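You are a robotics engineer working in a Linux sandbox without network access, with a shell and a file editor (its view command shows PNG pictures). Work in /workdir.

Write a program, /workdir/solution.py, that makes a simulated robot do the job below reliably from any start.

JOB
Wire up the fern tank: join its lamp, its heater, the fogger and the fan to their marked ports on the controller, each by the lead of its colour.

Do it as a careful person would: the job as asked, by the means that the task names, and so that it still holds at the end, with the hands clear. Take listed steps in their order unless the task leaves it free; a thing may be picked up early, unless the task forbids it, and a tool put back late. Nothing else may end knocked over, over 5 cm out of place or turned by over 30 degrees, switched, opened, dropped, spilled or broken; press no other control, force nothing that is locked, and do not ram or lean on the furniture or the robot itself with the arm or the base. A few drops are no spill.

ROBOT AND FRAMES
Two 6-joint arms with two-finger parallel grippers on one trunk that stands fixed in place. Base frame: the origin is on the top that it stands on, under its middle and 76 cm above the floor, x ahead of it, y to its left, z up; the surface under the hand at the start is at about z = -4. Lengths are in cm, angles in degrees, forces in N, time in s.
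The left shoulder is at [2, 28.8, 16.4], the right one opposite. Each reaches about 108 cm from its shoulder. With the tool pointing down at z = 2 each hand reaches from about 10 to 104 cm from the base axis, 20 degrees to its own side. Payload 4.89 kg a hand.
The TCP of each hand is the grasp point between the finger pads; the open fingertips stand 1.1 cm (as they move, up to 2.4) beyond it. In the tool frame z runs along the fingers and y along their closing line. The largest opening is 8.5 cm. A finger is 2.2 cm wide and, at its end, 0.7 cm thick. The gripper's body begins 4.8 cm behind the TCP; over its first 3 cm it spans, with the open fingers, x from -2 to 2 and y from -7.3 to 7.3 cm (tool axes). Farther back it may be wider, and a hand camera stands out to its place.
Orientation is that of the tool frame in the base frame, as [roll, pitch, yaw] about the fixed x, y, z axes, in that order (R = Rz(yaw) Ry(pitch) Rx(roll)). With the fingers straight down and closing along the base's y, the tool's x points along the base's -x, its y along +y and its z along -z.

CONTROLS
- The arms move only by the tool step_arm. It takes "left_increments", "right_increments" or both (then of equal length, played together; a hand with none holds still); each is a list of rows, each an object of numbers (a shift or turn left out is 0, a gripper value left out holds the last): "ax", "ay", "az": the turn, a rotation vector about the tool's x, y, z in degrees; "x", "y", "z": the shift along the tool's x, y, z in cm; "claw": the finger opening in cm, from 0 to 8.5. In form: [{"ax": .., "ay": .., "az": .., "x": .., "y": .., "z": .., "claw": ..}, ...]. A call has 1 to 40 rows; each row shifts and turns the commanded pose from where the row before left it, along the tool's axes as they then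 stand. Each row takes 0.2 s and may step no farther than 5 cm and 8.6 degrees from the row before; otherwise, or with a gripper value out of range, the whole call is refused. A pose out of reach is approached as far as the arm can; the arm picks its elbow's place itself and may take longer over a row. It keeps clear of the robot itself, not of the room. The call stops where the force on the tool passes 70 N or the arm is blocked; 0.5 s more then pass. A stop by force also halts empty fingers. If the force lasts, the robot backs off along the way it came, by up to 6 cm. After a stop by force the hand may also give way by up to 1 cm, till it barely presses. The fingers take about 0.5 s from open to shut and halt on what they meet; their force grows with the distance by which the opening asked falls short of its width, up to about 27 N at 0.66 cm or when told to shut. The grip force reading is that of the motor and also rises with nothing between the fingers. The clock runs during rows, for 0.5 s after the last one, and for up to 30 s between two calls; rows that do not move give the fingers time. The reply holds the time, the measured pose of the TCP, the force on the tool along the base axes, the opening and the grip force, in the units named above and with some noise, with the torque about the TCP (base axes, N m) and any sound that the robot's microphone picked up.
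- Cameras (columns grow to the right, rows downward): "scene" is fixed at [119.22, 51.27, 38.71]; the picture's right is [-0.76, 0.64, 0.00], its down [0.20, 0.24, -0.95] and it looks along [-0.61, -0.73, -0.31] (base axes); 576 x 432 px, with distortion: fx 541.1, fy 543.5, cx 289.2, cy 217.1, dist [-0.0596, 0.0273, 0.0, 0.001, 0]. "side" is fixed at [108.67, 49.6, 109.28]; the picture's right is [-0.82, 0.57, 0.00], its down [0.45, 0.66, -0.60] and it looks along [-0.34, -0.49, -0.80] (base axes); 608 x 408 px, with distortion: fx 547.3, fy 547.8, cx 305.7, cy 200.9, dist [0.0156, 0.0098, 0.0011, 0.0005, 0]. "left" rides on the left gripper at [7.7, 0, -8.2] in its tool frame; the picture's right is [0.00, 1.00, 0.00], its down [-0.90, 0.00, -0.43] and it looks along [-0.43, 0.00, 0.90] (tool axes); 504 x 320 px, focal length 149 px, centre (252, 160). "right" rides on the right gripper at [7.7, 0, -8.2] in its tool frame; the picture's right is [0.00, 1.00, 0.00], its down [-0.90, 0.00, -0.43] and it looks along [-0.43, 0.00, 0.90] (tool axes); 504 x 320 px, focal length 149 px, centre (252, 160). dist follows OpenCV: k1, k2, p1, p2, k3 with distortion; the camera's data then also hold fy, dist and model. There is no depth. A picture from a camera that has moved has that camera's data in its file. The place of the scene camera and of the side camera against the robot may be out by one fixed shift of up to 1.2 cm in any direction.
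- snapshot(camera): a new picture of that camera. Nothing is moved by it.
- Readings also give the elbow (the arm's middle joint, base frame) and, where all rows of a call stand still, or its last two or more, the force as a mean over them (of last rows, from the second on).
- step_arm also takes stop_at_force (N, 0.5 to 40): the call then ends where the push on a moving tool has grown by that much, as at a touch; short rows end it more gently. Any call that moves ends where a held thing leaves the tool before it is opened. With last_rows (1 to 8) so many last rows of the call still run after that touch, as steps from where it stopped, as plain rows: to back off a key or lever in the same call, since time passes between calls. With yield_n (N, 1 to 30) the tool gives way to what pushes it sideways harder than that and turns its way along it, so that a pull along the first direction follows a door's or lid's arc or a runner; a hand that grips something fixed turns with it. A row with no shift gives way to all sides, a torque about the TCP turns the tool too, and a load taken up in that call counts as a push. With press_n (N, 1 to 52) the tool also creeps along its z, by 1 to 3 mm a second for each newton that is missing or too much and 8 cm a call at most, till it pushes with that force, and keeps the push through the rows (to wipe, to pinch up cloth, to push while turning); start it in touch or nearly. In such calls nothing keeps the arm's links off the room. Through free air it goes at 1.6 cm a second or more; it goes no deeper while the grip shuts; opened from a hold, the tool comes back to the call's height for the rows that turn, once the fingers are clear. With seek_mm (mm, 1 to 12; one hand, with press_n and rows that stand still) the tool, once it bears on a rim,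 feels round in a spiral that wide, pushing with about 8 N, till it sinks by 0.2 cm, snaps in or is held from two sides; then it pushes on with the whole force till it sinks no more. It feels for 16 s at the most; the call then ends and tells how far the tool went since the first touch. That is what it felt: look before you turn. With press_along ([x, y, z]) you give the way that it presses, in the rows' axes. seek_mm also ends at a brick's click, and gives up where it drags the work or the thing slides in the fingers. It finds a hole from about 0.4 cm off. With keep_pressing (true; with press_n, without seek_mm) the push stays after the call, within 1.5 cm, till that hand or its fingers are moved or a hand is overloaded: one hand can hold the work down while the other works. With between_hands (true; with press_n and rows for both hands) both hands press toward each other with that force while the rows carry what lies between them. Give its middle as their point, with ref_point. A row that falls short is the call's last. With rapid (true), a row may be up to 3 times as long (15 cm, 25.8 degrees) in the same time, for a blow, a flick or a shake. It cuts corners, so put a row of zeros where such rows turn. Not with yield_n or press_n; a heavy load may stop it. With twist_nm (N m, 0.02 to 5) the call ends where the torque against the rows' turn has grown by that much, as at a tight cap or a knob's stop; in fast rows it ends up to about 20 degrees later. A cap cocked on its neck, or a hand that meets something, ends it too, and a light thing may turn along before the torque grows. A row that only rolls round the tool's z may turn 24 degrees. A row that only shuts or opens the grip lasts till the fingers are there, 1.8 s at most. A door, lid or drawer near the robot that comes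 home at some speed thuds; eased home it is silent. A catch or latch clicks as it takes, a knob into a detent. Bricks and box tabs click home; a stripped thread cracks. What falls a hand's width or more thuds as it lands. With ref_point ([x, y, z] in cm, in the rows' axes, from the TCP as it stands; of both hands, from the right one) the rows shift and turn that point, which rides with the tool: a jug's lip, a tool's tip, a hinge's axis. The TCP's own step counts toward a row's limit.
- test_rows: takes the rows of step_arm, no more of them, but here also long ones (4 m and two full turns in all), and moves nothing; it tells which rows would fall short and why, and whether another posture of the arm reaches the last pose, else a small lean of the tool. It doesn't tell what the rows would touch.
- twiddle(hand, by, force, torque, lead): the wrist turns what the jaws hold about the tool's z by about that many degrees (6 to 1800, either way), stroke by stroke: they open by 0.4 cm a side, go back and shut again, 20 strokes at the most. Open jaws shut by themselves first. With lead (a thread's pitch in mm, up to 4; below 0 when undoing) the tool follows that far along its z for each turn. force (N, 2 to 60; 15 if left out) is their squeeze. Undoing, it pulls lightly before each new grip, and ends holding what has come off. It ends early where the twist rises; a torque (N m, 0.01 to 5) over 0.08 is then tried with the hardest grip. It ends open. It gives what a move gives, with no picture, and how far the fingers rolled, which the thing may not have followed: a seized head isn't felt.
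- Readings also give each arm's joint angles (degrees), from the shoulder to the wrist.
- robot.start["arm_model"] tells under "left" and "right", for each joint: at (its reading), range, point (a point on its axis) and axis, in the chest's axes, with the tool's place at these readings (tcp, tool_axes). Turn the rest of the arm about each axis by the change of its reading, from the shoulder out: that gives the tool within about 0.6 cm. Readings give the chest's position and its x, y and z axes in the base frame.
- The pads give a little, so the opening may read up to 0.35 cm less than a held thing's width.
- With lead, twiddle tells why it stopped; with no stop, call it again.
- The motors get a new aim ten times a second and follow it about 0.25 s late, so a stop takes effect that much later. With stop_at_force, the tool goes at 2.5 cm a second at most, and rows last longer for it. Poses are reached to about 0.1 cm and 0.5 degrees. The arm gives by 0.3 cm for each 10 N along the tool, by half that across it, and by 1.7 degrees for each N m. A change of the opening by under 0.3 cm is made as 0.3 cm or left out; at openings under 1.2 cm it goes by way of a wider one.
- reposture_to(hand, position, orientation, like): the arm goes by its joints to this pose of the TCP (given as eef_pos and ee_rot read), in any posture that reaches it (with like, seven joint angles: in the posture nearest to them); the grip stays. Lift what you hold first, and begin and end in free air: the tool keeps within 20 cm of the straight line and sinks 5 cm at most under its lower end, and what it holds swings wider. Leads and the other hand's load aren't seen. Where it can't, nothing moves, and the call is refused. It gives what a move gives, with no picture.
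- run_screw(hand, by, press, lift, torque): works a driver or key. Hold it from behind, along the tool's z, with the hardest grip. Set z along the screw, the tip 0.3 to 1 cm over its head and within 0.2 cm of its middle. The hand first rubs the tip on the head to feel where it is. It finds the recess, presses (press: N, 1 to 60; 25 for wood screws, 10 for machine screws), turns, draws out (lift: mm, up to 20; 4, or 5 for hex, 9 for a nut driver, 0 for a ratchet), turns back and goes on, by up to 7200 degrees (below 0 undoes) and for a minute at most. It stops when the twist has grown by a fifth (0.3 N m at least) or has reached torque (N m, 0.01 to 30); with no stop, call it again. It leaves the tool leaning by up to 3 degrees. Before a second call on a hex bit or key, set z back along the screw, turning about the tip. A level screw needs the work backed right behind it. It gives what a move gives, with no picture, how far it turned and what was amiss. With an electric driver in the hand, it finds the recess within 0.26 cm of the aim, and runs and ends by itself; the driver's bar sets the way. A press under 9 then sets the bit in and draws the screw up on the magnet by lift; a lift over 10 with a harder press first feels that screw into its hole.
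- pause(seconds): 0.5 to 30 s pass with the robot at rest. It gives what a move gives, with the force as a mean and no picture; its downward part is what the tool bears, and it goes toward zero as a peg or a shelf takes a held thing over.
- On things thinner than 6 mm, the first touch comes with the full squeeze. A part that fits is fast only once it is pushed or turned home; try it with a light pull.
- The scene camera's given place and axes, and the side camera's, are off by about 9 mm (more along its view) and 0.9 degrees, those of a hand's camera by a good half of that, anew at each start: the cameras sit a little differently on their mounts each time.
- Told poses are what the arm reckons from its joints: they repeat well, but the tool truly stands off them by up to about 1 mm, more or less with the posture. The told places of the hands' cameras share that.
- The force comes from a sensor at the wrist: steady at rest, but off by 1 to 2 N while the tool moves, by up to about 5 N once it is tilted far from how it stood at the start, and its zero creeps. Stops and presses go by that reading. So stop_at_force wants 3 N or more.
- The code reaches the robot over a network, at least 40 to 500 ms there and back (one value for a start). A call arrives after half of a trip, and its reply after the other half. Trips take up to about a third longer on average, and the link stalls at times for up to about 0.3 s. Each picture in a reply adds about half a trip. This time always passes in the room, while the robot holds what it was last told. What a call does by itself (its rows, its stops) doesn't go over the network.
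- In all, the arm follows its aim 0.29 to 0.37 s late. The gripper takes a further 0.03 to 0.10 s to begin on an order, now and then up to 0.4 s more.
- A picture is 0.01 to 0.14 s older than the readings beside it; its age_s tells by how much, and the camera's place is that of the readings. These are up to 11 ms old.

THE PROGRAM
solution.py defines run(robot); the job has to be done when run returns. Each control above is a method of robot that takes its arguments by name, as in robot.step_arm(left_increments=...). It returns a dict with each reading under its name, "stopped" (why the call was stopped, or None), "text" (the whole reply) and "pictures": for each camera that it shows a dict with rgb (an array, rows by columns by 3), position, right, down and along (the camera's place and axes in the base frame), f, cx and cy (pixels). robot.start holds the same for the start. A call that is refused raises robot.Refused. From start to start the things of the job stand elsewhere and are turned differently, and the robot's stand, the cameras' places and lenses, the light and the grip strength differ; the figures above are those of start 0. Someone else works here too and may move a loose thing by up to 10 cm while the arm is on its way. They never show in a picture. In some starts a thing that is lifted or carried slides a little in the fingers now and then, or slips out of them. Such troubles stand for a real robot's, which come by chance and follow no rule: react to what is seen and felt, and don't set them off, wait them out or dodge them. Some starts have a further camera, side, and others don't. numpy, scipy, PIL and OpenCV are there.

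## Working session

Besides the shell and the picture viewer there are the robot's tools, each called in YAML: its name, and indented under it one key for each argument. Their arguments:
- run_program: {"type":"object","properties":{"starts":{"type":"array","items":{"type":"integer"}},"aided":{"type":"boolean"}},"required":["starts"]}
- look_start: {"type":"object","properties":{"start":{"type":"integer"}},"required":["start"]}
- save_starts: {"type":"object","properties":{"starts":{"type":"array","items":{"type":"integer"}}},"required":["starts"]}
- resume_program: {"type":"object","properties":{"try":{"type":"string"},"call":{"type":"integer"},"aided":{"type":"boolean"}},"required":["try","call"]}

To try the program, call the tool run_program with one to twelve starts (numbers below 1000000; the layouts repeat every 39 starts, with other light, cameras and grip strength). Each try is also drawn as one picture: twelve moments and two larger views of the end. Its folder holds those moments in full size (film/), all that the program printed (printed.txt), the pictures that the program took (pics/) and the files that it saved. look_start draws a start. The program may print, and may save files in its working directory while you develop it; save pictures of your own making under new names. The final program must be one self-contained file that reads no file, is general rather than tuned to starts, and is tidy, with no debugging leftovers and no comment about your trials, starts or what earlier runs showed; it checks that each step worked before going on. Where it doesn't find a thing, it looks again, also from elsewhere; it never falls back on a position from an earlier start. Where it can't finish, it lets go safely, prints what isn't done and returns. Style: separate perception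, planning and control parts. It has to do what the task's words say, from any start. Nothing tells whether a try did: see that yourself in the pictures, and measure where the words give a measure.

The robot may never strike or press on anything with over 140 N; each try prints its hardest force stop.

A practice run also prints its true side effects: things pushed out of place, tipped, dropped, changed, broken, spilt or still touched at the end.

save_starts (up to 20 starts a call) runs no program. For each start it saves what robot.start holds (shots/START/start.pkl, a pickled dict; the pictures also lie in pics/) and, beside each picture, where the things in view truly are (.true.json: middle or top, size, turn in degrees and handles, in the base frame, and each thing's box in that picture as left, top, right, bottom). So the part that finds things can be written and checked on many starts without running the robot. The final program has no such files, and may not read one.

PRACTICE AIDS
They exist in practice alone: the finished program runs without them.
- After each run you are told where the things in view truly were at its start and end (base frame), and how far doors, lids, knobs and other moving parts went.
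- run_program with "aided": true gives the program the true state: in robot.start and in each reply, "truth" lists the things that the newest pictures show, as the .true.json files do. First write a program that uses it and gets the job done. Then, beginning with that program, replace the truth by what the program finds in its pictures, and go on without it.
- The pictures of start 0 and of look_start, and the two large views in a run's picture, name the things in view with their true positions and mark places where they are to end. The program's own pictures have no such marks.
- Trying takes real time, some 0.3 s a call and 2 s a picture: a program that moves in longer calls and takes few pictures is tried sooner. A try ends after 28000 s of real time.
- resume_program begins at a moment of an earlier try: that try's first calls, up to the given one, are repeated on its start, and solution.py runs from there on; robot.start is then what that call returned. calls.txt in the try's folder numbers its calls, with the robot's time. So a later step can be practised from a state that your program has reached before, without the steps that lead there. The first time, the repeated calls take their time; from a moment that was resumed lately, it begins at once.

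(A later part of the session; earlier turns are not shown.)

```bash
cd /workdir && cat src/b_perc.py; cat src/[a-e]_*.py > solution.py
```

```text
# ---------------------------------------------------------------------------
# Perception
# ---------------------------------------------------------------------------

@dataclass
class Plug:
    colour: str
    middle: np.ndarray
    heading: float
    score: float


@dataclass(eq=False)
class Socket:
    """A marked socket; the heading is the way in, the housing a box in its axes from the hole."""
    colour: str
    hole: np.ndarray
    heading: float
    name: str = ""
    housing: tuple = ()
    filled: bool = False


class Bench:
    """The board with its sockets, and the housings that the hands must keep clear of."""

    def __init__(self, labels):
        """`labels` holds the two sockets of each colour; the four closest together are the controller's."""
        def spread(choice):
            return np.ptp([socket.hole for socket in choice], axis=0).sum()

        ports = min(itertools.product(*labels.values()), key=spread)
        self.ports = {socket.colour: socket for socket in ports}
        self.inlets = {socket.colour: socket for pair in labels.values() for socket in pair if socket not in ports}
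        self.sockets = [*self.ports.values(), *self.inlets.values()]
        for colour, device in DEVICES.items():
            self.ports[colour].name, self.ports[colour].housing = f"controller's {device} port", HOUSINGS["port"]
            self.inlets[colour].name, self.inlets[colour].housing = device, HOUSINGS[device]
        holes = np.array([socket.hole for socket in self.sockets])
        spans = (holes[:, None] - holes).reshape(-1, 3)
        spans = spans[spans[:, 0] > 10]
        self.heading = np.degrees(np.median(np.arctan2(spans[:, 1], spans[:, 0])))
        self.origin = np.mean([socket.hole for socket in ports], 0) * [1, 1, 0]
        for socket in self.sockets:
            socket.heading = self.heading - 90

    def local(self, points):
        """Along the row of devices, out from their fronts and up, from the controller's middle."""
        return (points - self.origin) @ level(self.heading)

    def place(self, along, out, height):
        return self.origin + level(self.heading) @ [along, out, height]

    def in_front(self, points):
        """Whether the points lie out in front of the row of housings."""
        return (self.local(points)[..., 1] > 0) & (self.distance(points) > 0.3)

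    def floor(self, points):
        flat = self.local(points)[..., :2]
        return np.where(((flat > BOARD_OUTLINE[0]) & (flat < BOARD_OUTLINE[1])).all(-1), BOARD_Z, TABLE_Z)

    def distance(self, points):
        """From each point to the nearest housing."""
        distances = []
        for socket in self.sockets:
            local = (points - socket.hole) @ level(socket.heading)
            beyond = np.maximum(socket.housing[0] - local, local - socket.housing[1])
            distances.append(np.linalg.norm(np.maximum(beyond, 0), axis=-1) + np.minimum(beyond.max(-1), 0))
        return np.min(distances, 0)


class View:
    """One picture of a hand camera, with the camera's corrected place."""

    def __init__(self, picture, tool, mount, opening):
        self.rgb = np.asarray(picture["rgb"], np.float32)[..., :3]
        self.focal = np.array([picture["f"], picture.get("fy", picture["f"])])
        self.centre = np.array([picture["cx"], picture["cy"]])
        self.tool, self.opening = tool, opening
        self.remount(mount)
        self.covered = np.zeros(self.rgb.shape[:2], np.float32)
        self.cover([tool.points(corners) for corners in finger_parts(opening)])
        self.indices = {}

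    def remount(self, mount):
        camera = self.tool.carrying(mount)
        self.position, self.axes = camera.position, camera.axes

    def project(self, points):
        local = (np.asarray(points) - self.position) @ self.axes
        return local[..., :2] / np.maximum(local[..., 2:], 0.1) * self.focal + self.centre

    def shows(self, points):
        """Whether the points lie in the picture and clear of the fingers."""
        u, v = np.moveaxis(self.project(points), -1, 0)
        height, width = self.rgb.shape[:2]
        inside = (u > 8) & (u < width - 8) & (v > 8) & (v < height - 8)
        return inside & (sample(self.covered, np.stack([u, v], -1)) < 0.5)

    def cover(self, parts):
        """Mark what the hand's own parts, each given by its corners, hide."""
        for corners in parts:
            hull = cv2.convexHull(np.round(self.project(corners)).astype(np.int32))
            cv2.fillConvexPoly(self.covered, hull, 1.0)
        self.covered = cv2.dilate(self.covered, np.ones((7, 7), np.uint8))

    def ray(self, pixel):
        direction = self.axes @ np.append((np.asarray(pixel) - self.centre) / self.focal, 1.0)
        return direction / np.linalg.norm(direction)

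    def index(self, colour):
        """How strongly each pixel shows the colour; independent of the light's strength."""
        if colour not in self.indices:
            r, g, b = cv2.split(cv2.GaussianBlur(self.rgb, (0, 0), 0.6))
            value = np.maximum(np.maximum(r, g), b) + 8
            if colour == "dark":
                self.indices[colour] = -value / np.median(value)
            else:
                self.indices[colour] = {
                    "yellow": 1.6 * (np.minimum(r, g) - b) - 0.22 * value,
                    "red": r - g - np.abs(g - b) + 0.08 * value,
                    "green": 1.5 * (g - np.maximum(r, b)) + 0.05 * value,
                    "blue": 1.3 * (b - (r + g) / 2) + 0.1 * value,
                }[colour] / value
        return self.indices[colour]


def sample(image, pixels):
    pixels = np.asarray(pixels)
    values = ndimage.map_coordinates(image, pixels.reshape(-1, 2).T[::-1], order=1, mode="nearest")
    return values.reshape(pixels.shape[:-1])


def climb(score, start, steps):
    """The parameters near `start` with the highest score."""
    start, steps = np.asarray(start, float), np.asarray(steps, float)
    simplex = np.vstack([np.zeros(len(start)), np.eye(len(start))])
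    found = minimize(lambda k: -score(start + k * steps), simplex[0], method="Nelder-Mead",
                     options={"initial_simplex": simplex, "xatol": 0.02, "fatol": 1e-4})
    return start + found.x * steps


def pad_edges(opening):
    """Points on the free edges of both finger pads: pairs along each edge, and a point inside."""
    tip, half = fingertip_reach(opening) - PAD_BEVEL, PAD_HALF_WIDTH
    first, second, inside = [], [], []
    for side in (-1, 1):
        inner, outer = side * opening / 2, side * (opening / 2 + PAD_THICKNESS)
        for a, b, count in (([half, inner, tip], [half, outer, tip], 8),
                            ([half, inner, tip], [-half, inner, tip], 8),
                            ([-half, inner, tip], [-half, inner, tip - 3.0], 8),
                            ([half, outer, tip], [half, outer, tip - 1.0], 4)):
            points = np.linspace(a, b, count + 4)
            first.append(points[2:-2])
            second.append(points[3:-1])
            inside.append(np.tile([0.3, (inner + outer) / 2, tip - 1.0], (count, 1)))
    return np.array([np.vstack(part) for part in (first, second, inside)])


def calibrate_mount(views):
    """The camera's true pose on the hand, from the outline of the fingers, and how well that fits."""
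    edges = [view.tool.points(pad_edges(view.opening)) for view in views]

    def mount(change):
        return Pose(CAMERA_PLACE + CAMERA_AXES @ change[:3], CAMERA_AXES @ turn([0.0, 0.0, change[3]]))

    def contrast(change, gap):
        scores = []
        for view, points in zip(views, edges):
            view.remount(mount(change))
            first, second, inside = view.project(points)
            normals = (second - first)[:, ::-1] * [1, -1]
            normals *= (np.sign(np.sum(normals * (first - inside), 1)) / np.linalg.norm(normals, axis=1))[:, None]
            inner, outer = sample(view.index("dark"), [first - gap * normals, first + gap * normals])
            scores.append(np.tanh(1.5 * (inner - outer)).mean())
        return np.mean(scores)

    across = np.arange(-1.6, 1.61, 0.2)
    grid = itertools.product(across, across, np.arange(-2.4, 2.41, 0.3), [0.0])
    change = np.array(max(grid, key=lambda c: contrast(np.array(c), 2.5)))
    for gap in (2.0, 1.0):
        change = climb(lambda c: contrast(c, gap), change, [0.05 * gap] * 3 + [0.3 * gap])
    return mount(change), contrast(change, 2.0)


def label_points(margin):
    """Points just inside and just outside a label's edge, from its hole; x points into the hole."""
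    inside, outside = [], []
    for points, m in ((inside, -margin), (outside, margin)):
        for height in (-0.8, -0.3, 0.2, 0.7):
            points += [[0, side * (LABEL_HALF_WIDTH + m), height] for side in (-1, 1)]
        for across in (-1.1, -0.4, 0.4, 1.1):
            points += [[0, across, -LABEL_BELOW - m]]
    inside += [[0, across, 0.7] for across in (-0.6, 0.6)]
    outside += [[0, across, LABEL_ABOVE + margin] for across in (-0.9, 0.9)]
    return np.array(inside), np.array(outside)


def label_score(views, colour, holes, heading, margin):
    """How well a label with its hole at each of `holes` fits the pictures that show that place."""
    inside, outside = (holes[..., None, :] + points @ level(heading).T for points in label_points(margin))
    total, count = 0.0, 0.0
    for view in views:
        image = np.clip(view.index(colour), 0.25, 0.75)
        seen = view.shows(holes)
        step = sample(image, view.project(inside)) - sample(image, view.project(outside))
        total, count = total + seen * 2 * step.mean(-1), count + seen
    return total / np.maximum(count, min(len(views), 2))


def find_labels(views, colour, low, high, headings, most):
    """The best labels of a colour within a box, as (hole, heading)."""
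    grid = np.stack(np.meshgrid(*(np.arange(a, b + 0.1, 0.9) for a, b in zip(low, high))), -1).reshape(-1, 3)
    coloured = sum(view.shows(grid) * (sample(view.index(colour), view.project(grid - 0.8 * UP)) > 0.4)
                   for view in views)
    grid = grid[coloured >= min(len(views), 2)]
    scores = np.array([label_score(views, colour, grid, heading, 0.6) for heading in headings])
    found = []
    while len(found) < most and scores.size and scores.max() > 0.4:
        k, i = np.unravel_index(scores.argmax(), scores.shape)
        hole = climb(lambda p: label_score(views, colour, p, headings[k], 0.4), grid[i], [0.4] * 3)
        if label_score(views, colour, hole, headings[k], 0.5) > 0.55:
            found.append((hole, headings[k]))
        scores[:, np.linalg.norm(grid - grid[i], axis=1) < 6] = 0
    return found


def find_bench(views):
    """The bench, if the pictures show two labels of each colour."""
    labels = {colour: [Socket(colour, *label) for label in find_labels(views, colour, *LABEL_REGION, [-90], 2)]
              for colour in DEVICES}
    return Bench(labels) if all(len(pair) == 2 for pair in labels.values()) else None


def find_socket_again(views, socket, bench):
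    """Update a socket whose device may have been moved; tell whether its label was found."""
    reach = np.array([12.0, 12.0, 0.0])
    twin = next(other for other in bench.sockets if other.colour == socket.colour and other is not socket)
    headings = bench.heading - 90 + np.arange(-45, 46, 15)
    for hole, heading in find_labels(views, socket.colour, socket.hole - reach, socket.hole + reach, headings, 2):
        if np.linalg.norm(hole - twin.hole) > 3:
            best = climb(lambda p: label_score(views, socket.colour, p[:3], p[3], 0.2), [*hole, heading], [0.2] * 3 + [6])
            if np.linalg.norm(best[:3] - socket.hole) > 1:
                socket.hole, socket.heading = best[:3], best[3]
            return True
    return False


def find_hole(view, colour, guess, heading, reach):
    """The ray through the dark hole on a label, looked for within `reach` of the guess."""
    pitch = 0.04
    span = np.arange(-reach - 1.0, reach + 1.01, pitch)
    across, height = np.meshgrid(span, span)
    points = guess + np.dstack([0 * across, across, height]) @ level(heading).T
    chroma = np.clip(view.index(colour), 0, None) * view.rgb.max(2)
    pixels = view.project(points)
    patch = cv2.GaussianBlur(sample(chroma, pixels), (0, 0), 0.17 / pitch)
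    tint = cv2.GaussianBlur(sample(view.index(colour), pixels), (0, 0), 0.1 / pitch)
    around = [np.round(0.72 / pitch * np.array([np.cos(a), np.sin(a)])).astype(int)
              for a in np.radians(np.arange(0, 360, 45))]
    ring = np.array([np.roll(patch, shift, (0, 1)) for shift in around])
    on_label = np.min([np.roll(tint, shift, (0, 1)) for shift in around], 0) > 0.38
    depth = (1 - patch / (ring.mean(0) + 1)) * on_label * (np.hypot(across, height) < reach)
    depth *= ring.min(0) > 0.6 * ring.mean(0)
    best = np.unravel_index(depth.argmax(), depth.shape)
    if depth[best] < 0.25 or patch[best] > ndimage.minimum_filter(patch, 7)[best] + 0.03 * ring.mean(0)[best]:
        return None
    weight = np.clip(depth - 0.6 * depth[best], 0, None) * (np.linalg.norm(points - points[best], axis=2) < 0.5)
    return view.ray(view.project(np.tensordot(weight, points, 2) / weight.sum()))


def meet(rays, guess, doubt):
    """The point nearest to all rays (origin, direction); `doubt` is how far off the guess may be."""
    normal, target = np.eye(3) / doubt ** 2, guess / doubt ** 2
    for origin, direction in rays:
        across = (np.eye(3) - np.outer(direction, direction)) / (0.005 * np.linalg.norm(guess - origin)) ** 2
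        normal, target = normal + across, target + across @ origin
    return np.linalg.solve(normal, target)


def outline(view, corners, count=36):
    """Evenly spread points on the outline of a convex body, and the outward normals there."""
    hull = cv2.convexHull(view.project(corners).astype(np.float32))[:, 0].astype(float)
    edges = np.roll(hull, -1, 0) - hull
    lengths = np.linalg.norm(edges, axis=1) + 1e-6
    ends = np.cumsum(lengths)
    along = (np.arange(count) + 0.5) / count * ends[-1]
    k = np.searchsorted(ends, along)
    tangents = edges[k] / lengths[k, None]
    return hull[k] + tangents * (along - ends[k] + lengths[k])[:, None], tangents[:, ::-1] * [1, -1]


def plug_score(views, colour, middle, axes, margin):
    """How well a plug's body, x toward its tip, fits the pictures."""
    half = np.array([PLUG_LENGTH, PLUG_WIDTH - 0.1, PLUG_WIDTH - 0.1]) / 2
    corners = middle + box_corners(-half, half) @ axes.T
    scores = []
    for view in views:
        points, normals = outline(view, corners)
        gap = max(0.8, margin * view.focal[0] / np.linalg.norm(middle - view.position))
        inner, outer = sample(view.index(colour), [points - gap * normals, points + gap * normals])
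        scores.append(np.mean(np.tanh(2 * (inner - outer)) * np.clip(inner / 0.4, 0, 1)))
    return np.mean(scores)


def cable_score(views, colour, middle, axes):
    """How surely a cable leaves the plug's rear end."""
    behind = np.arange(0.6, 4.0, 0.3)[:, None]
    aside = np.linspace(-1, 1, 15) * (0.1 + 0.35 * behind)
    points = middle + np.dstack([0 * aside - PLUG_LENGTH / 2 - behind, aside, 0 * aside - 0.1 * behind]) @ axes.T
    return np.mean([np.clip(sample(view.index(colour), view.project(points)).max(1), 0.2, 0.6) for view in views])


def fit_plug(views, colour, guess):
    """Fit a plug that lies level at the height of the guess."""
    def pose(p):
        return np.append(p[:2], guess[2]), level(p[2])

    def score(p, margin):
        return plug_score(views, colour, *pose(p), margin)

    best = max((np.append(guess[:2] + shift * level(heading)[:2, 0], heading)
                for heading in range(0, 180, 15) for shift in (-0.6, 0.0, 0.6)), key=lambda p: score(p, 0.3))
    for margin in (0.3, 0.12):
        best = climb(lambda p: score(p, margin), best, [margin, margin, 20 * margin])
    best = max((best, best + [0, 0, 180]), key=lambda p: cable_score(views, colour, *pose(p)))
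    return Plug(colour, pose(best)[0], wrap(best[2]), score(best, 0.25))


def find_plugs(views, colour, bench, centre, reach):
    """The loose plugs of a colour within `reach` of a place, best first."""
    pitch = 0.15
    x, y = np.meshgrid(*(np.arange(c - reach, c + reach, pitch) for c in centre[:2]))
    ground = np.dstack([x, y, 0 * x])
    ground[..., 2] = bench.floor(ground) + PLUG_WIDTH / 2
    seen = np.array([view.shows(ground) for view in views])
    tint = np.array([sample(view.index(colour), view.project(ground)) > 0.4 for view in views])
    solid = (tint | ~seen).all(0) & seen.any(0) & bench.in_front(ground)
    thickness = ndimage.gaussian_filter(ndimage.distance_transform_edt(solid) * pitch, 2)
    peaks = (thickness > 0.34) & (thickness < 1.3) & (thickness == ndimage.maximum_filter(thickness, 21))
    fits = [fit_plug([view for view in views if view.shows(guess)], colour, guess) for guess in ground[peaks][:16]]
    found = []
    for plug in sorted(fits, key=lambda fit: -fit.score):
        if plug.score > 0.45 and all(np.linalg.norm(plug.middle - other.middle) > 2.5 for other in found):
            found.append(plug)
    return found


def find_litter(views, colour, bench, centre, reach):
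    """Places on the ground, within `reach` of a place, that leads of the other colours cover."""
    x, y = np.meshgrid(*(np.arange(c - reach, c + reach, 0.25) for c in centre[:2]))
    ground = np.c_[x.ravel(), y.ravel(), np.zeros(x.size)]
    ground[:, 2] = bench.floor(ground) + CABLE_WIDTH / 2
    seen = np.array([view.shows(ground) for view in views])
    tint = np.array([[sample(ndimage.maximum_filter(view.index(other), 3), view.project(ground)) > 0.42 for view in views]
                     for other in DEVICES if other != colour])
    return ground[(tint | ~seen).all(1).any(0) & seen.any(0) & bench.in_front(ground)]


def sign_of_slide(views, colour, held):
    """How much better the held plug fits the pictures well off its supposed place in the fingers than near it."""
    def score(view, shift, pitch):
        plug = view.tool.carrying(held)
        across = np.cross(plug.position - view.position, plug.axes[:, 1])
        middle = plug.position + shift * across / np.linalg.norm(across)
        return plug_score([view], colour, middle, plug.axes @ turn([0, pitch, 0]), 0.12)

    shifts = np.arange(-1.4, 1.41, 0.07)
    scores = np.array([np.mean([score(view, shift, pitch) for view in views for pitch in (-4, 4)]) for shift in shifts])
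    return scores.max() - scores[np.abs(shifts) < 0.33].max()


def sight_hole(view, socket, reach):
    """The ray through a socket's hole, if the picture shows it from near by and from the front."""
    sight = socket.hole - view.position
    distance = np.linalg.norm(sight)
    if view.shows(socket.hole) and distance < 32 and sight @ level(socket.heading)[:, 0] > 0.45 * distance:
        return find_hole(view, socket.colour, socket.hole, socket.heading, reach)
    return None


def measure_socket(views, socket, reach):
    """Update a socket from the pictures that show its hole; tell how many did."""
    rays = [(view.position, sight_hole(view, socket, reach)) for view in views]
    rays = [ray for ray in rays if ray[1] is not None]
    if rays:
        socket.hole = meet(rays, socket.hole, 0.5 * reach)
    return len(rays)


def refine_mount(mount, views, sockets):
    """Adjust the camera's pose about the fingertips, and the holes, until the rays through each hole meet."""
    sights = [(view, k, sight_hole(view, socket, 1.5)) for view in views for k, socket in enumerate(sockets)]
    sights = [(view, k, view.project(view.position + ray)) for view, k, ray in sights if ray is not None]
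    pivot = np.array([0.0, 0.0, fingertip_reach(PLUG_WIDTH)])
    holes = np.array([socket.hole for socket in sockets])
    doubts = np.array([0.1, 0.1, 0.15] + [0.8] * 3 + [1.0] * holes.size)

    def moved(change):
        swing = mount.axes @ turn(change[3:6]) @ mount.axes.T
        return Pose(pivot + swing @ (mount.position - pivot) + mount.axes @ change[:3], swing @ mount.axes)

    def errors(change):
        trial, places = moved(change), holes + change[6:].reshape(-1, 3)
        for view in views:
            view.remount(trial)
        return np.concatenate([*((view.project(places[k]) - pixel) / 0.3 for view, k, pixel in sights), change / doubts])

    change = least_squares(errors, 0 * doubts, loss="soft_l1").x
    for socket, shift in zip(sockets, change[6:].reshape(-1, 3)):
        socket.hole = socket.hole + shift
    return moved(change)
```

```bash
cd /workdir && ls dev runs | head -150; cat dev/mk dev/mkf dev/lg.py dev/c.py dev/model.py
```

```text
dev:
aim.py
ba.py
c.py
chk.py
clear.py
collect.py
cols.py
cov.py
crowd.py
exp1.py
fault.py
fitb.py
gap.py
head.py
inh.py
kin.py
lay.py
lg.py
lib.py
lib2.py
m1.png
mk
mkf
model.py
mont.py
optroute.py
ortho.py
poses.py
probe_def.py
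reach.py
route_def.py
rt.py
spy.py
summ.py
t.py
t1.py
t2.py
t3.py
t4.py
t5.py
tri.py
tri2.py
v.py
z.png
z2.png
zoom.py

runs:
003_start0
004_start0
004_start3
005_start0
006_start11
007_start11
007_start2
007_start3
008_start0
008_start11
009_start1
009_start15
009_start2
009_start26
010_start1
010_start15
010_start26
011_start1
012_start0
012_start1
012_start15
012_start26
013_start1
014_start1
015_start1
016_start1
017_start1
018_start1
019_start1
019_start2
020_start1
020_start15
021_start1
021_start15
022_start1
022_start15
023_start0
023_start11
023_start15
023_start2
024_start12
024_start16
024_start26
024_start3
024_start5
024_start6
025_start3
026_start3
027_start13
027_start19
027_start27
027_start31
027_start4
027_start6
028_start10
028_start14
028_start7
028_start9
#!/bin/sh
cd /workdir; cat src/[a-e]_*.py dev/spy.py > solution.py; python -c "import solution"
#!/bin/bash
cd /workdir; (cat src/[a-e]_*.py dev/spy.py; echo "$1"; cat dev/fault.py) > solution.py
"""python dev/lg.py run lo hi [colour]: calls of a run"""
import sys,glob,pickle,numpy as np
d=sorted(glob.glob('/workdir/runs/'+sys.argv[1]+'*'))[0];L,S=pickle.load(open(d+'/log.pkl','rb'));c=sys.argv[4] if len(sys.argv)>4 else None
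h='left'
for i,(n,k,o,tag) in enumerate(L,1):
    if n=='step_arm': h='left' if 'left_increments' in k else 'right'
    if int(sys.argv[2])<=i<=int(sys.argv[3]):
        P=[t for t in o.get('truth',[]) if c and t['name']==c+' barrel plug']
        p=min(P,key=lambda t:np.linalg.norm(np.array(t['centre'])-o.get(h+'_eef_pos',last))) if P else None
        if n=='snapshot': print(i,'snap',p and (p['centre'],p['tilt']));continue
        last=o[h+'_eef_pos']
        print(i,tag,len(k.get(h+'_increments',[])),{a:b for a,b in k.items() if 'incr' not in a and a!='press_along'},o['t'],*[o.get(h+'_'+a) for a in('eef_pos','ee_rot','contact_force','torque','width')],o.get('heard') or '',o.get(f'the {h} tool went since the first touch',''),(o['stopped'] or '')[:90],p and (p['centre'],p['tilt']))
    elif n=='step_arm': last=o[h+'_eef_pos']
"""python dev/c.py run cols scale call... : montage of the snapshots of these calls (lo:hi allowed)"""
import sys,glob,pickle
from PIL import Image,ImageDraw
import numpy as np
d=sorted(glob.glob('/workdir/runs/'+sys.argv[1]+'*'))[0];cols=int(sys.argv[2]);k=float(sys.argv[3]);L,S=pickle.load(open(d+'/log.pkl','rb'));I=[]
for a in sys.argv[4:]:
    if a[0]=='f':
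        f=glob.glob(d+'/film/%02d_*'%int(a[1:]))[0];I.append((Image.open(f).convert('RGB'),f.split('/')[-1]));continue
    lo,hi=map(int,(a+':'+a).split(':')[:2])
    for i in range(lo,min(hi,len(L))+1):
        n,kw,o,tag=L[i-1]
        if n=='snapshot': I.append((Image.fromarray(np.asarray(o['pictures'][kw['camera']]['rgb'])[...,:3].astype('u1')),f'{i} {tag}'))
I=[(i.resize((int(i.width*k),int(i.height*k)),Image.BICUBIC),t) for i,t in I]
w=max(i.width for i,_ in I);h=max(i.height for i,_ in I);M=Image.new('RGB',(w*min(cols,len(I)),h*((len(I)+cols-1)//cols)))
for n,(i,t) in enumerate(I):
    ImageDraw.Draw(i).text((3,3),t,fill='white',stroke_width=1,stroke_fill='black');M.paste(i,((n%cols)*w,(n//cols)*h))
M.save('/workdir/dev/z.png')
import sys,pickle,json,glob,numpy as np
sys.path.insert(0,'/workdir/dev')
from kin import *
np.set_printoptions(precision=1,suppress=True,linewidth=170)
def rot(ax,deg):
    t=np.radians(deg);c,s=np.cos(t),np.sin(t);R=np.zeros(t.shape+(3,3));i,j,k=ax,(ax+1)%3,(ax+2)%3
    R[...,i,i]=1;R[...,j,j]=c;R[...,k,k]=c;R[...,j,k]=-s;R[...,k,j]=s;return R
def frames(Q,by=-42):
    # Q: N x 6 (q1,q2,q4,q5,q6,q7)
    R1=rot(2,Q[:,0]);O=np.array([6,by,16.4]);n=R1[:,:,1]
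    R2=R1@rot(1,Q[:,1]);S=O+13.8*n;E=O+0.7*n+42.5*R2[:,:,2]
    R3=R2@rot(1,Q[:,2]);W1=E+39.2*R3[:,:,2];W2=W1+12.7*n
    R4=R1@rot(1,Q[:,1]+Q[:,2]-Q[:,3]);u=R4[:,:,0];W=W2+10*u
    R5=R4@rot(0,-(Q[:,4]-90))@rot(2,-Q[:,5])@np.diag([-1,1,-1.])
    return dict(O=np.tile(O,(len(Q),1)),n=n,S=S,E=E,W1=W1,W2=W2,W=W,u=u,R=R5,X=W+24.2*R5[:,:,2],up=R2[:,:,2])
def caps(Q,by=-42,w=4.7):
    F=frames(Q,by);n=F['n'];R=F['R'];X=F['X'];T=lambda *v:X+R@np.array(v,float)
    C={'base':(F['O']+[0,0,2],F['O']-[0,0,12],6.2),'shoulder':(F['O']+3.8*n,F['O']+15.8*n,6),'upper':(F['S'],F['S']+40*F['up'],5),'elbow':(F['E']+2*n,F['E']+14*n,5.5),
     'fore':(F['E'],F['W1'],3.8),'w1':(F['W1']-2*n,F['W1']+12*n,4),'w2':(F['W2']-F['u'],F['W']+F['u'],4),'w3':(T(0,0,-26.2),T(0,0,-9),4.2),
     'cam':(T(3,0,-11),T(7.7,0,-8.7),2.0),'box':(T(-4.5,0,-11.5),T(-4.5,0,-9),2.2),'body':(T(0,-w-.6,-6.3),T(0,w+.6,-6.3),2),'f1':(T(0,w,0.3),T(0,w,-5),1.1),'f2':(T(0,-w,0.3),T(0,-w,-5),1.1)}
    k=np.linspace(0,1,12)[None,:,None]
    return {nm:(a[:,None]*(1-k)+b[:,None]*k,r) for nm,(a,b,r) in C.items()}
def boxd(P,lo,hi):
    d=np.maximum(np.array(lo)-P,P-np.array(hi))
    return (np.linalg.norm(np.maximum(d,0),axis=-1)+np.minimum(d.max(-1),0)).min(-1)
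def room(dx,dy,fan=None):
    o=np.array([dx,dy,0.]);B={'shelf':([31.3,-70,53.2],[130,-25.4,57]),'wall':([-100,-100,-20],[200,-57,200]),'dark':([-60,-70,67],[33,-35,71]),
      'bracket':([-5.8,-70,60],[-3.3,-41.2,70]),'card':([-13,-28.6,0],[-11,-18,13.6]),'table':([-50,-100,-20],[120,100,-2]),'top':([-50,-100,-20],[22,100,0]),
      'fogger':([45,-32,-3],[54.5,-21,15]),'fan':([30.5,-32,-3],[42,-21,10.8]),'tank':([88,-34,-3],[112,-20,16])}
    B={k:(lo+o,hi+o) for k,(lo,hi) in B.items()}
    B['mast']=(np.array([-5,-5,0]),np.array([5,5,100]))
    return B
SELF=[(a,b) for a in ('w2','w3','cam','box','body','f1','f2') for b in ('base','shoulder','upper')]+[(a,'fore') for a in ('cam','box','body','f1','f2')]+[('w1','base'),('w1','shoulder'),('w1','upper')]
def clear(Q,B,by=-42,w=4.7):
    C=caps(Q,by,w);D={}
    for nm,(P,r) in C.items():
        if nm=='base': continue
        for b,(lo,hi) in B.items():
            if nm=='shoulder' and b not in('card','wall'): continue
            if b=='bracket':
                dx=np.maximum(np.maximum(lo[0]-P[...,0],P[...,0]-hi[0]),0);dn=np.maximum((P[...,1]-hi[1])-(P[...,2]-lo[2]),0)*.707
                D[nm,b]=np.hypot(dx,dn).min(-1)-r
            else: D[nm,b]=boxd(P,lo,hi)-r
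    for a,b in SELF:
        D[a,b]=np.linalg.norm(C[a][0][:,::2,None]-C[b][0][:,None],axis=-1).min((1,2))-C[a][1]-C[b][1]
    return D
six=lambda q:np.array(q)[[0,1,3,4,5,6]]
def path(W,n=14): 
    W=np.array(W,float);k=np.linspace(0,1,n)[:,None];return np.vstack([a+(b-a)*k for a,b in zip(W,W[1:])])
def report(Q,B,lim=4,n=14,**kw):
    D=clear(Q,B,**kw);return {a+'/'+b:(round(float(d.min()),1),round(float(d.argmin()/n),1)) for (a,b),d in sorted(D.items(),key=lambda t:t[1].min()) if d.min()<lim}
if __name__=='__main__':
    st=pickle.load(open('/workdir/shots/0/start.pkl','rb'));a=Arm(st['arm_model']['right'],np.array(st['chest position']))
    q=np.array([20,30,0,70,130,60,25.]);x,R,P,A=a.fk(q);F=frames(six(q)[None]);print(x,F['X'],np.abs(R-F['R'][0]).max())
    for o,q in (((0,0),[-3.5,-25.4,131.8,127.7,77.2,-3.6]),((-5,0),[-3.4,-25.5,131.9,130.4,75.9,-3.5]),((-5,-5),[6,-35.8,133.2,120.8,76.5,5.9]),
       ((0,0),[29.9,-4.2,147.8,198,59.8,0]),((0,0),[10,-4.9,148,198,60,0]),((0,0),[-10.1,-6.8,148,196,60,0]),((0,0),[10.1,-23.2,148,179.6,60,0]),((0,0),[0,-20.2,148,184,60,0]),((0,0),[-9.9,-18.1,148,184.7,60,0]),((0,0),[-18.4,-15.9,148,187.5,60,0]),((0,0),[-26,-11,148,192,60,0])):
        print(q,report(np.array([q]),room(*o),3))
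    for o,q in (((0,0),[14.4,5.1,111.8,116.9,90,14]),((0,0),[0.5,.8,116.5,117,90,0]),((0,0),[-3.7,-26,129.1,103.1,90,-3.7]),((0,0),[9.5,-30.6,131.3,100.7,90,9.5]),((-5,0),[-21,-27.2,136.9,109.6,90,-21]),((-5,0),[-3.6,-25.9,129,103,90,-3.6]),((-5,-5),[-17.6,-22.2,127,105,90,-17.6]),((-5,-5),[0,-22.1,127,105,90,0]),((-5,-5),[5.6,-36.3,130.4,94.2,90,5.6])):
        print('start',q,report(np.array([q]),room(*o),3))
```

run_program:
  starts: [17]

```text
start 17: the program ran to its end; ended at 418 s after 246 calls; force stops 0; side effects: none; picture: runs/029_start17/film.png
truly, at the start (base frame, cm): blue lead middle [66.9, -17.7, -2.7]; blue barrel plug middle [93.0, -18.7, -2.3], turned 30.0 degrees; blue barrel plug middle [40.9, -16.7, -2.3], turned -65.0 degrees; yellow lead middle [71.1, -14.4, -2.7]; yellow barrel plug middle [97.1, -15.4, -2.3], turned 65.0 degrees; yellow barrel plug middle [45.0, -13.4, -2.3], turned -57.0 degrees; green lead middle [67.2, -10.8, -2.7]; green barrel plug middle [93.2, -11.9, -2.3], turned 80.0 degrees; green barrel plug middle [41.1, -9.9, -2.3], turned -33.0 degrees; red lead middle [71.3, -7.6, -2.7]; red barrel plug middle [97.4, -8.6, -2.3], turned 81.0 degrees; red barrel plug middle [45.3, -6.6, -2.3], turned -9.0 degrees; fogger middle [48.9, -25.4, 6.0], turned 174.0 degrees; airing fan middle [36.1, -25.7, 3.9], turned 178.0 degrees; climate set board middle [68.9, -18.9, -1.2], turned 178.0 degrees; controller middle [76.6, -27.2, 0.5], turned 178.0 degrees
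truly, at the end (base frame, cm): blue lead middle [64.4, -8.5, -1.6]; blue barrel plug middle [79.1, -21.0, 0.4], turned 178.0 degrees; blue barrel plug middle [49.5, -19.6, 0.0], turned 177.0 degrees; yellow lead middle [90.4, -9.1, 3.0]; yellow barrel plug middle [93.8, -21.5, 13.4], turned -4.0 degrees; yellow barrel plug middle [83.6, -21.2, 0.4], turned 176.0 degrees; green lead middle [53.4, -9.3, -1.8]; green barrel plug middle [70.1, -20.6, 0.3], turned -106.0 degrees; green barrel plug middle [36.4, -19.3, 0.0], turned -107.0 degrees; red lead middle [83.1, -8.2, -1.9]; red barrel plug middle [93.8, -21.5, -0.4], turned -4.0 degrees; red barrel plug middle [74.6, -20.7, 0.3], turned 77.0 degrees; fern tank middle [99.1, -28.1, 6.5], turned 178.0 degrees; dial middle [125.0, -41.0, 16.8], turned to 0.0 degrees (shut 0.0, open 355.0); kitchen timer middle [125.0, -41.0, 13.7], turned -180.0 degrees; yellow t-shirt middle [92.9, -46.0, -0.8], its own corners (two of the hem, then the upper outer ends) [[92.5, -38.1, -3.9], [93.3, -45.3, -3.9], [83.1, -50.9, -3.9], [100.6, -40.5, -3.9]], the middle of its top edge [90.7, -54.4, -3.5], 20% lying open
truly, parts that move: dial turns from 0 (shut) to 355 (open) degrees: 0 at the start, 0 to 0 on the way, 0 at the end
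All four leads are plugged in at both ends.
```

```bash
cd /workdir && cat dev/spy.py dev/fault.py; for r in 028_start7 028_start10 028_start14; do echo == $r; cat runs/$r/printed.txt | cut -c1-260 | head -40; done
```

```text
# ---- development harness ----
import pickle,traceback,time
np.set_printoptions(precision=1,suppress=True,linewidth=170)
def _f(a): return ','.join(f'{v:.1f}' for v in np.ravel(a))
class Spy:
    def __init__(s,r): s.r=r;s.start=r.start;s.Refused=r.Refused;s.log=[];s.T={};s.truth=[];s.tag='';s.t=0;s.job=None;s.inh=None;s.dev={}
    def __getattr__(s,n):
        def f(**k):
            o=getattr(s.r,n)(**k);s.log.append((n,k,o,s.tag));s.truth=o.get('truth',[]);s.t=o.get('t',s.t)
            for t in s.truth:
                s.T[t['name']]=t
                if t['name'] in('fogger','airing fan','controller','fern tank','climate set board'):
                    c=np.append(t['centre'],t['yaw']);p=s.dev.setdefault(t['name'],c)
                    if np.abs(c-p)[:3].max()>.9 or abs(wrap(c[3]-p[3]))>4: print(f' MOVED #{len(s.log)}',s.tag,t['name'],_f(c-p));s.dev[t['name']]=c
            if n=='step_arm':
                if o.get('heard') or o['stopped'] or 'leant' in o['text']:
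                    if not('stop_at_force' in k and o.get('heard')=='snap'): print(f' ! #{len(s.log)}',s.tag,o.get('heard') or '',str(o['stopped'] or '').replace('stopped in ','')[:60],'leant'*('leant' in o['text']))
                h=s.job and(s.job.left if 'left_increments' in k else s.job.right)
                if h and h.held is not None:
                    P=Pose(np.array(o[h.side+'_eef_pos']),Rotation.from_euler('xyz',o[h.side+'_ee_rot'],degrees=True).as_matrix()).carrying(h.held);t=_near(s,h.colour,P.position)
                    if t:
                        e=np.append((t['centre']-P.position)@P.axes,abs(t['tilt']-90)-abs(np.degrees(np.arcsin(P.axes[2,0]))))
                        if 'stop_at_force' not in k and o[h.side+'_width']<2 and np.abs((e-(s.inh if s.inh is not None else 0))/[.45,.3,.25,6]).max()>1: print(f' SLID #{len(s.log)}',s.tag,_f(e));s.inh=e
                        if s.inh is None: s.inh=e
                elif h: s.inh=None
            return o
        return f
def _near(spy,c,p):
    P=[t for t in spy.truth if t['name']==c+' barrel plug']
    return min(P,key=lambda t:np.linalg.norm(t['centre']-p)) if P else None
def _wrap(cls,name,after=None):
    f=getattr(cls,name)
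    def g(self,*a,**k):
        old=SPY.tag;SPY.tag=name
        try: r=f(self,*a,**k)
        finally: SPY.tag=old
        if after: after(self,a,r)
        return r
    setattr(cls,name,g)
_run=run
def run(robot):
    global SPY
    SPY=spy=Spy(robot);S={'views':[],'notes':[]}
    look=Hand.look
    def look2(h):
        v=look(h);S['views'].append((len(spy.log),h.side,spy.tag,v.position,v.axes,h.opening));return v
    Hand.look=look2
    def note(*a): S['notes'].append(f'#{len(spy.log)} {spy.t:.0f}s '+' '.join(map(str,a)))
    def made(j,a,r): spy.job=j
    def found(j,a,r):
        p=r[0]
        if p is None: return
        t=_near(spy,p.colour,p.middle);e=t and (t['centre']-p.middle)@level(p.heading)
        note('found',p.colour,_f(j.bench.local(p.middle)[:2]),f'{wrap(p.heading-j.bench.heading):.0f} sc {p.score:.2f}',t and (_f(e),t['tilt']))
        if t and(np.abs(e).max()>.5 or abs(t['tilt']-90)>5): print(' ODD',S['notes'][-1])
    def picked(j,a,r): note('held',r,_f(a[0].held.position),a[0].opening,spy.inh is not None and _f(spy.inh))
    def inserted(j,a,r):
        s=a[1];t=_near(spy,s.colour,s.hole);note('in',s.name,t and (_f((t['centre']-s.hole)@level(s.heading)),t['tilt']))
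    def sighted(j,a,r):
        t=spy.T.get('controller');S['bench']=(j.bench.origin,j.bench.heading)
        if t: note('sighted',a[0].side,_f(a[0].mount.position),_f(turn_between(CAMERA_AXES,a[0].mount.axes)),'ports',_f((np.mean([s.hole for s in j.bench.ports.values()],0)-t['centre'])@level(t['yaw']-180)-[0,5,-.1]))
    _wrap(Job,'__init__',made);_wrap(Job,'sight_in',sighted);_wrap(Job,'lay_down',lambda j,a,r:note('laid',_f(j.bench.local(r))))
    _wrap(Job,'inspect');_wrap(Job,'aim');_wrap(Job,'draw_out');_wrap(Job,'park');_wrap(Job,'find',found);_wrap(Job,'pick',picked);_wrap(Job,'insert',inserted)
    try: _run(spy)
    except Exception: print(traceback.format_exc()[-400:])
    finally:
        print('end',spy.t,'s',len(spy.log),'calls; filled',spy.job.bench and sum(s.filled for s in spy.job.bench.sockets))
        open('notes.txt','w').write('\n'.join(S['notes'])+'\n')
        pickle.dump((spy.log,S),open('log.pkl','wb'))

# ---- fault injection (development only) ----
_run2=run
def run(robot):
    rng=np.random.default_rng(int(abs(robot.start['left_eef_pos'][0]*100+robot.start['right_eef_pos'][1]*1000))+SEED)
    step=Hand.step
    def step2(h,rows,**k):
        if h.holds_plug and not k and len(rows)>3 and 'x' in rows[0] and rng.random()<P_DROP:
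            step(h,rows[:rng.integers(2,len(rows)+1)]);print(f' DROP #{len(SPY.log)}',SPY.tag,h.colour,_f(h.planner.bench.local(h.pose.position)))
            held,h.held=h.held,None;step(h,[{'claw':2.2}]);step(h,[{'claw':0.}]);h.held=held
            return 'the held thing left the tool'
        return step(h,rows,**k)
    Hand.step=step2
    pick=Job.pick
    def pick2(j,h,plug,views):
        if rng.random()<P_MOVE:
            d=rng.uniform(-7,7,3)*[1,.3,0];plug.middle=plug.middle+d;print(' FAKE MOVE',plug.colour,_f(d))
        r=pick(j,h,plug,views)
        if rng.random()<P_SLIDE:
            d=rng.normal(0,[.35,0,.3,6]);h.held=Pose(h.held.points(d[:3]),h.held.axes@turn([0,d[3],0]));print(' FAKE SLIDE',plug.colour,_f(d))
        return r
    Job.pick=pick2
    con=Job.connect;done=set()
    def con2(j,s,near):
        if s.name in DEV and s.name not in done:
            done.add(s.name);s.hole=s.hole+level(j.bench.heading)@DEV[s.name];print(' FAKE DEVICE',s.name)
        return con(j,s,near)
    Job.connect=con2
    _run2(robot)
== 028_start7
 SLID #70 pick -0.5,0.0,0.1,-0.1
 ! #77 insert  row 17 (right hand): the force on the tool changed by as muc 
 MOVED #80 insert fern tank -0.4,1.0,0.0,355.0
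 ! #81 insert  row 12 (right hand): the force on the tool changed by as muc 
 MOVED #82 insert fern tank -0.2,-1.7,0.5,-355.0
 MOVED #84 insert fern tank 0.5,1.6,-0.5,356.0
 ! #85 insert  row 7 (right hand): the force on the tool changed by as much 
 MOVED #86 insert fern tank -0.2,-1.2,0.3,3.0
 MOVED #88 insert fern tank 0.3,1.2,-0.3,-4.0
 ! #89 insert  row 10 (right hand): the force on the tool changed by as muc 
 MOVED #90 insert fern tank -0.2,-1.4,0.4,-355.0
 MOVED #92 insert fern tank 0.5,1.3,-0.4,357.0
 ! #93 insert  row 13 (right hand): the force on the tool changed by as muc 
 MOVED #94 insert fern tank -0.2,-2.0,0.9,2.0
 MOVED #96 insert fern tank -0.7,4.3,-0.4,-10.0
Taking the yellow lead again: the plug does not go into the lamp.
 MOVED #97 lay_down fern tank 0.2,1.1,-0.5,0.0
 MOVED #99 lay_down fern tank -0.2,-1.2,0.0,6.0
 ! #100 lay_down  row 3 (right hand): the force on the tool changed by as much leant
 ! #101 lay_down   leant
 ! #113 pick   leant
Taking the yellow lead again: the right arm was stopped: None.
 ! #114 find   leant
Taking the yellow lead again: the right arm was stopped: None.
 ! #121 pick   leant
Taking the yellow lead again: the right arm was stopped: None.
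 ! #122 find   leant
Taking the yellow lead again: the right arm was stopped: None.
 ! #129 pick   leant
Taking the yellow lead again: the right arm was stopped: None.
 ! #130 find   leant
Taking the yellow lead again: the right arm was stopped: None.
 DROP #145 pick yellow -18.2,9.5,3.9
Taking the yellow lead again: the left arm was stopped: the held thing left the tool.
 DROP #197 pick green -34.8,10.7,4.3
Taking the green lead again: the left arm was stopped: the held thing left the tool.
 DROP #232 aim green -3.9,6.4,6.0
Taking the green lead again: the left arm was stopped: the held thing left the tool.
 ! #244 pick  row 6 (left hand): the force on the tool changed by as much  
Taking the green lead again: the fingers missed the plug.
== 028_start10
 FAKE MOVE red 5.7,-0.7,0.0
 ! #45 pick   leant
Taking the red lead again: the right arm was stopped: None.
 ! #46 find   leant
Taking the red lead again: the right arm was stopped: None.
 ! #83 insert  row 17 (right hand): the force on the tool changed by as muc 
 ! #84 insert snap  
 FAKE MOVE red 1.5,0.1,0.0
 DROP #145 lay_down green -42.7,20.5,12.8
 ! #146 lay_down thud  
Taking the green lead again: the left arm was stopped: the held thing left the tool.
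 SLID #199 lay_down -0.0,-0.1,0.0,3.8
 DROP #217 aim blue -0.3,5.8,6.2
Taking the blue lead again: the left arm was stopped: the held thing left the tool.
 ODD #225 378s found blue 0.5,4.1 -67 sc 0.84 ('0.0,0.2,0.1', 82)
 DROP #251 aim blue -32.2,6.8,5.0
Taking the blue lead again: the left arm was stopped: the held thing left the tool.
 DROP #268 aim blue -24.6,6.4,5.7
Taking the blue lead again: the left arm was stopped: the held thing left the tool.
 FAKE MOVE green -3.7,2.0,-0.0
All four leads are plugged in at both ends.
end 514.1 s 320 calls; filled 8
== 028_start14
 DROP #56 insert red 16.3,4.6,1.9
Taking the red lead again: the right arm was stopped: the held thing left the tool.
 ODD #64 118s found red 20.2,4.6 -57 sc 0.71 ('-0.3,-0.0,0.2', 81)
 SLID #74 pick -0.3,-0.0,0.3,9.0
Taking the red lead again: the plug needs a better grasp.
 ! #77 lay_down   leant
 ! #78   row 5 (right hand): the arm was blocked (forearm on somethin leant
 ! #79    leant
 ! #80    leant
Stopped: the right arm was stopped: None.
Not done: no plug in the controller's lamp port, the controller's heater port, the controller's fogger port, the controller's fan port, the lamp, the heater, the fogger, the fan.
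end 156.5 s 83 calls; filled 0
```

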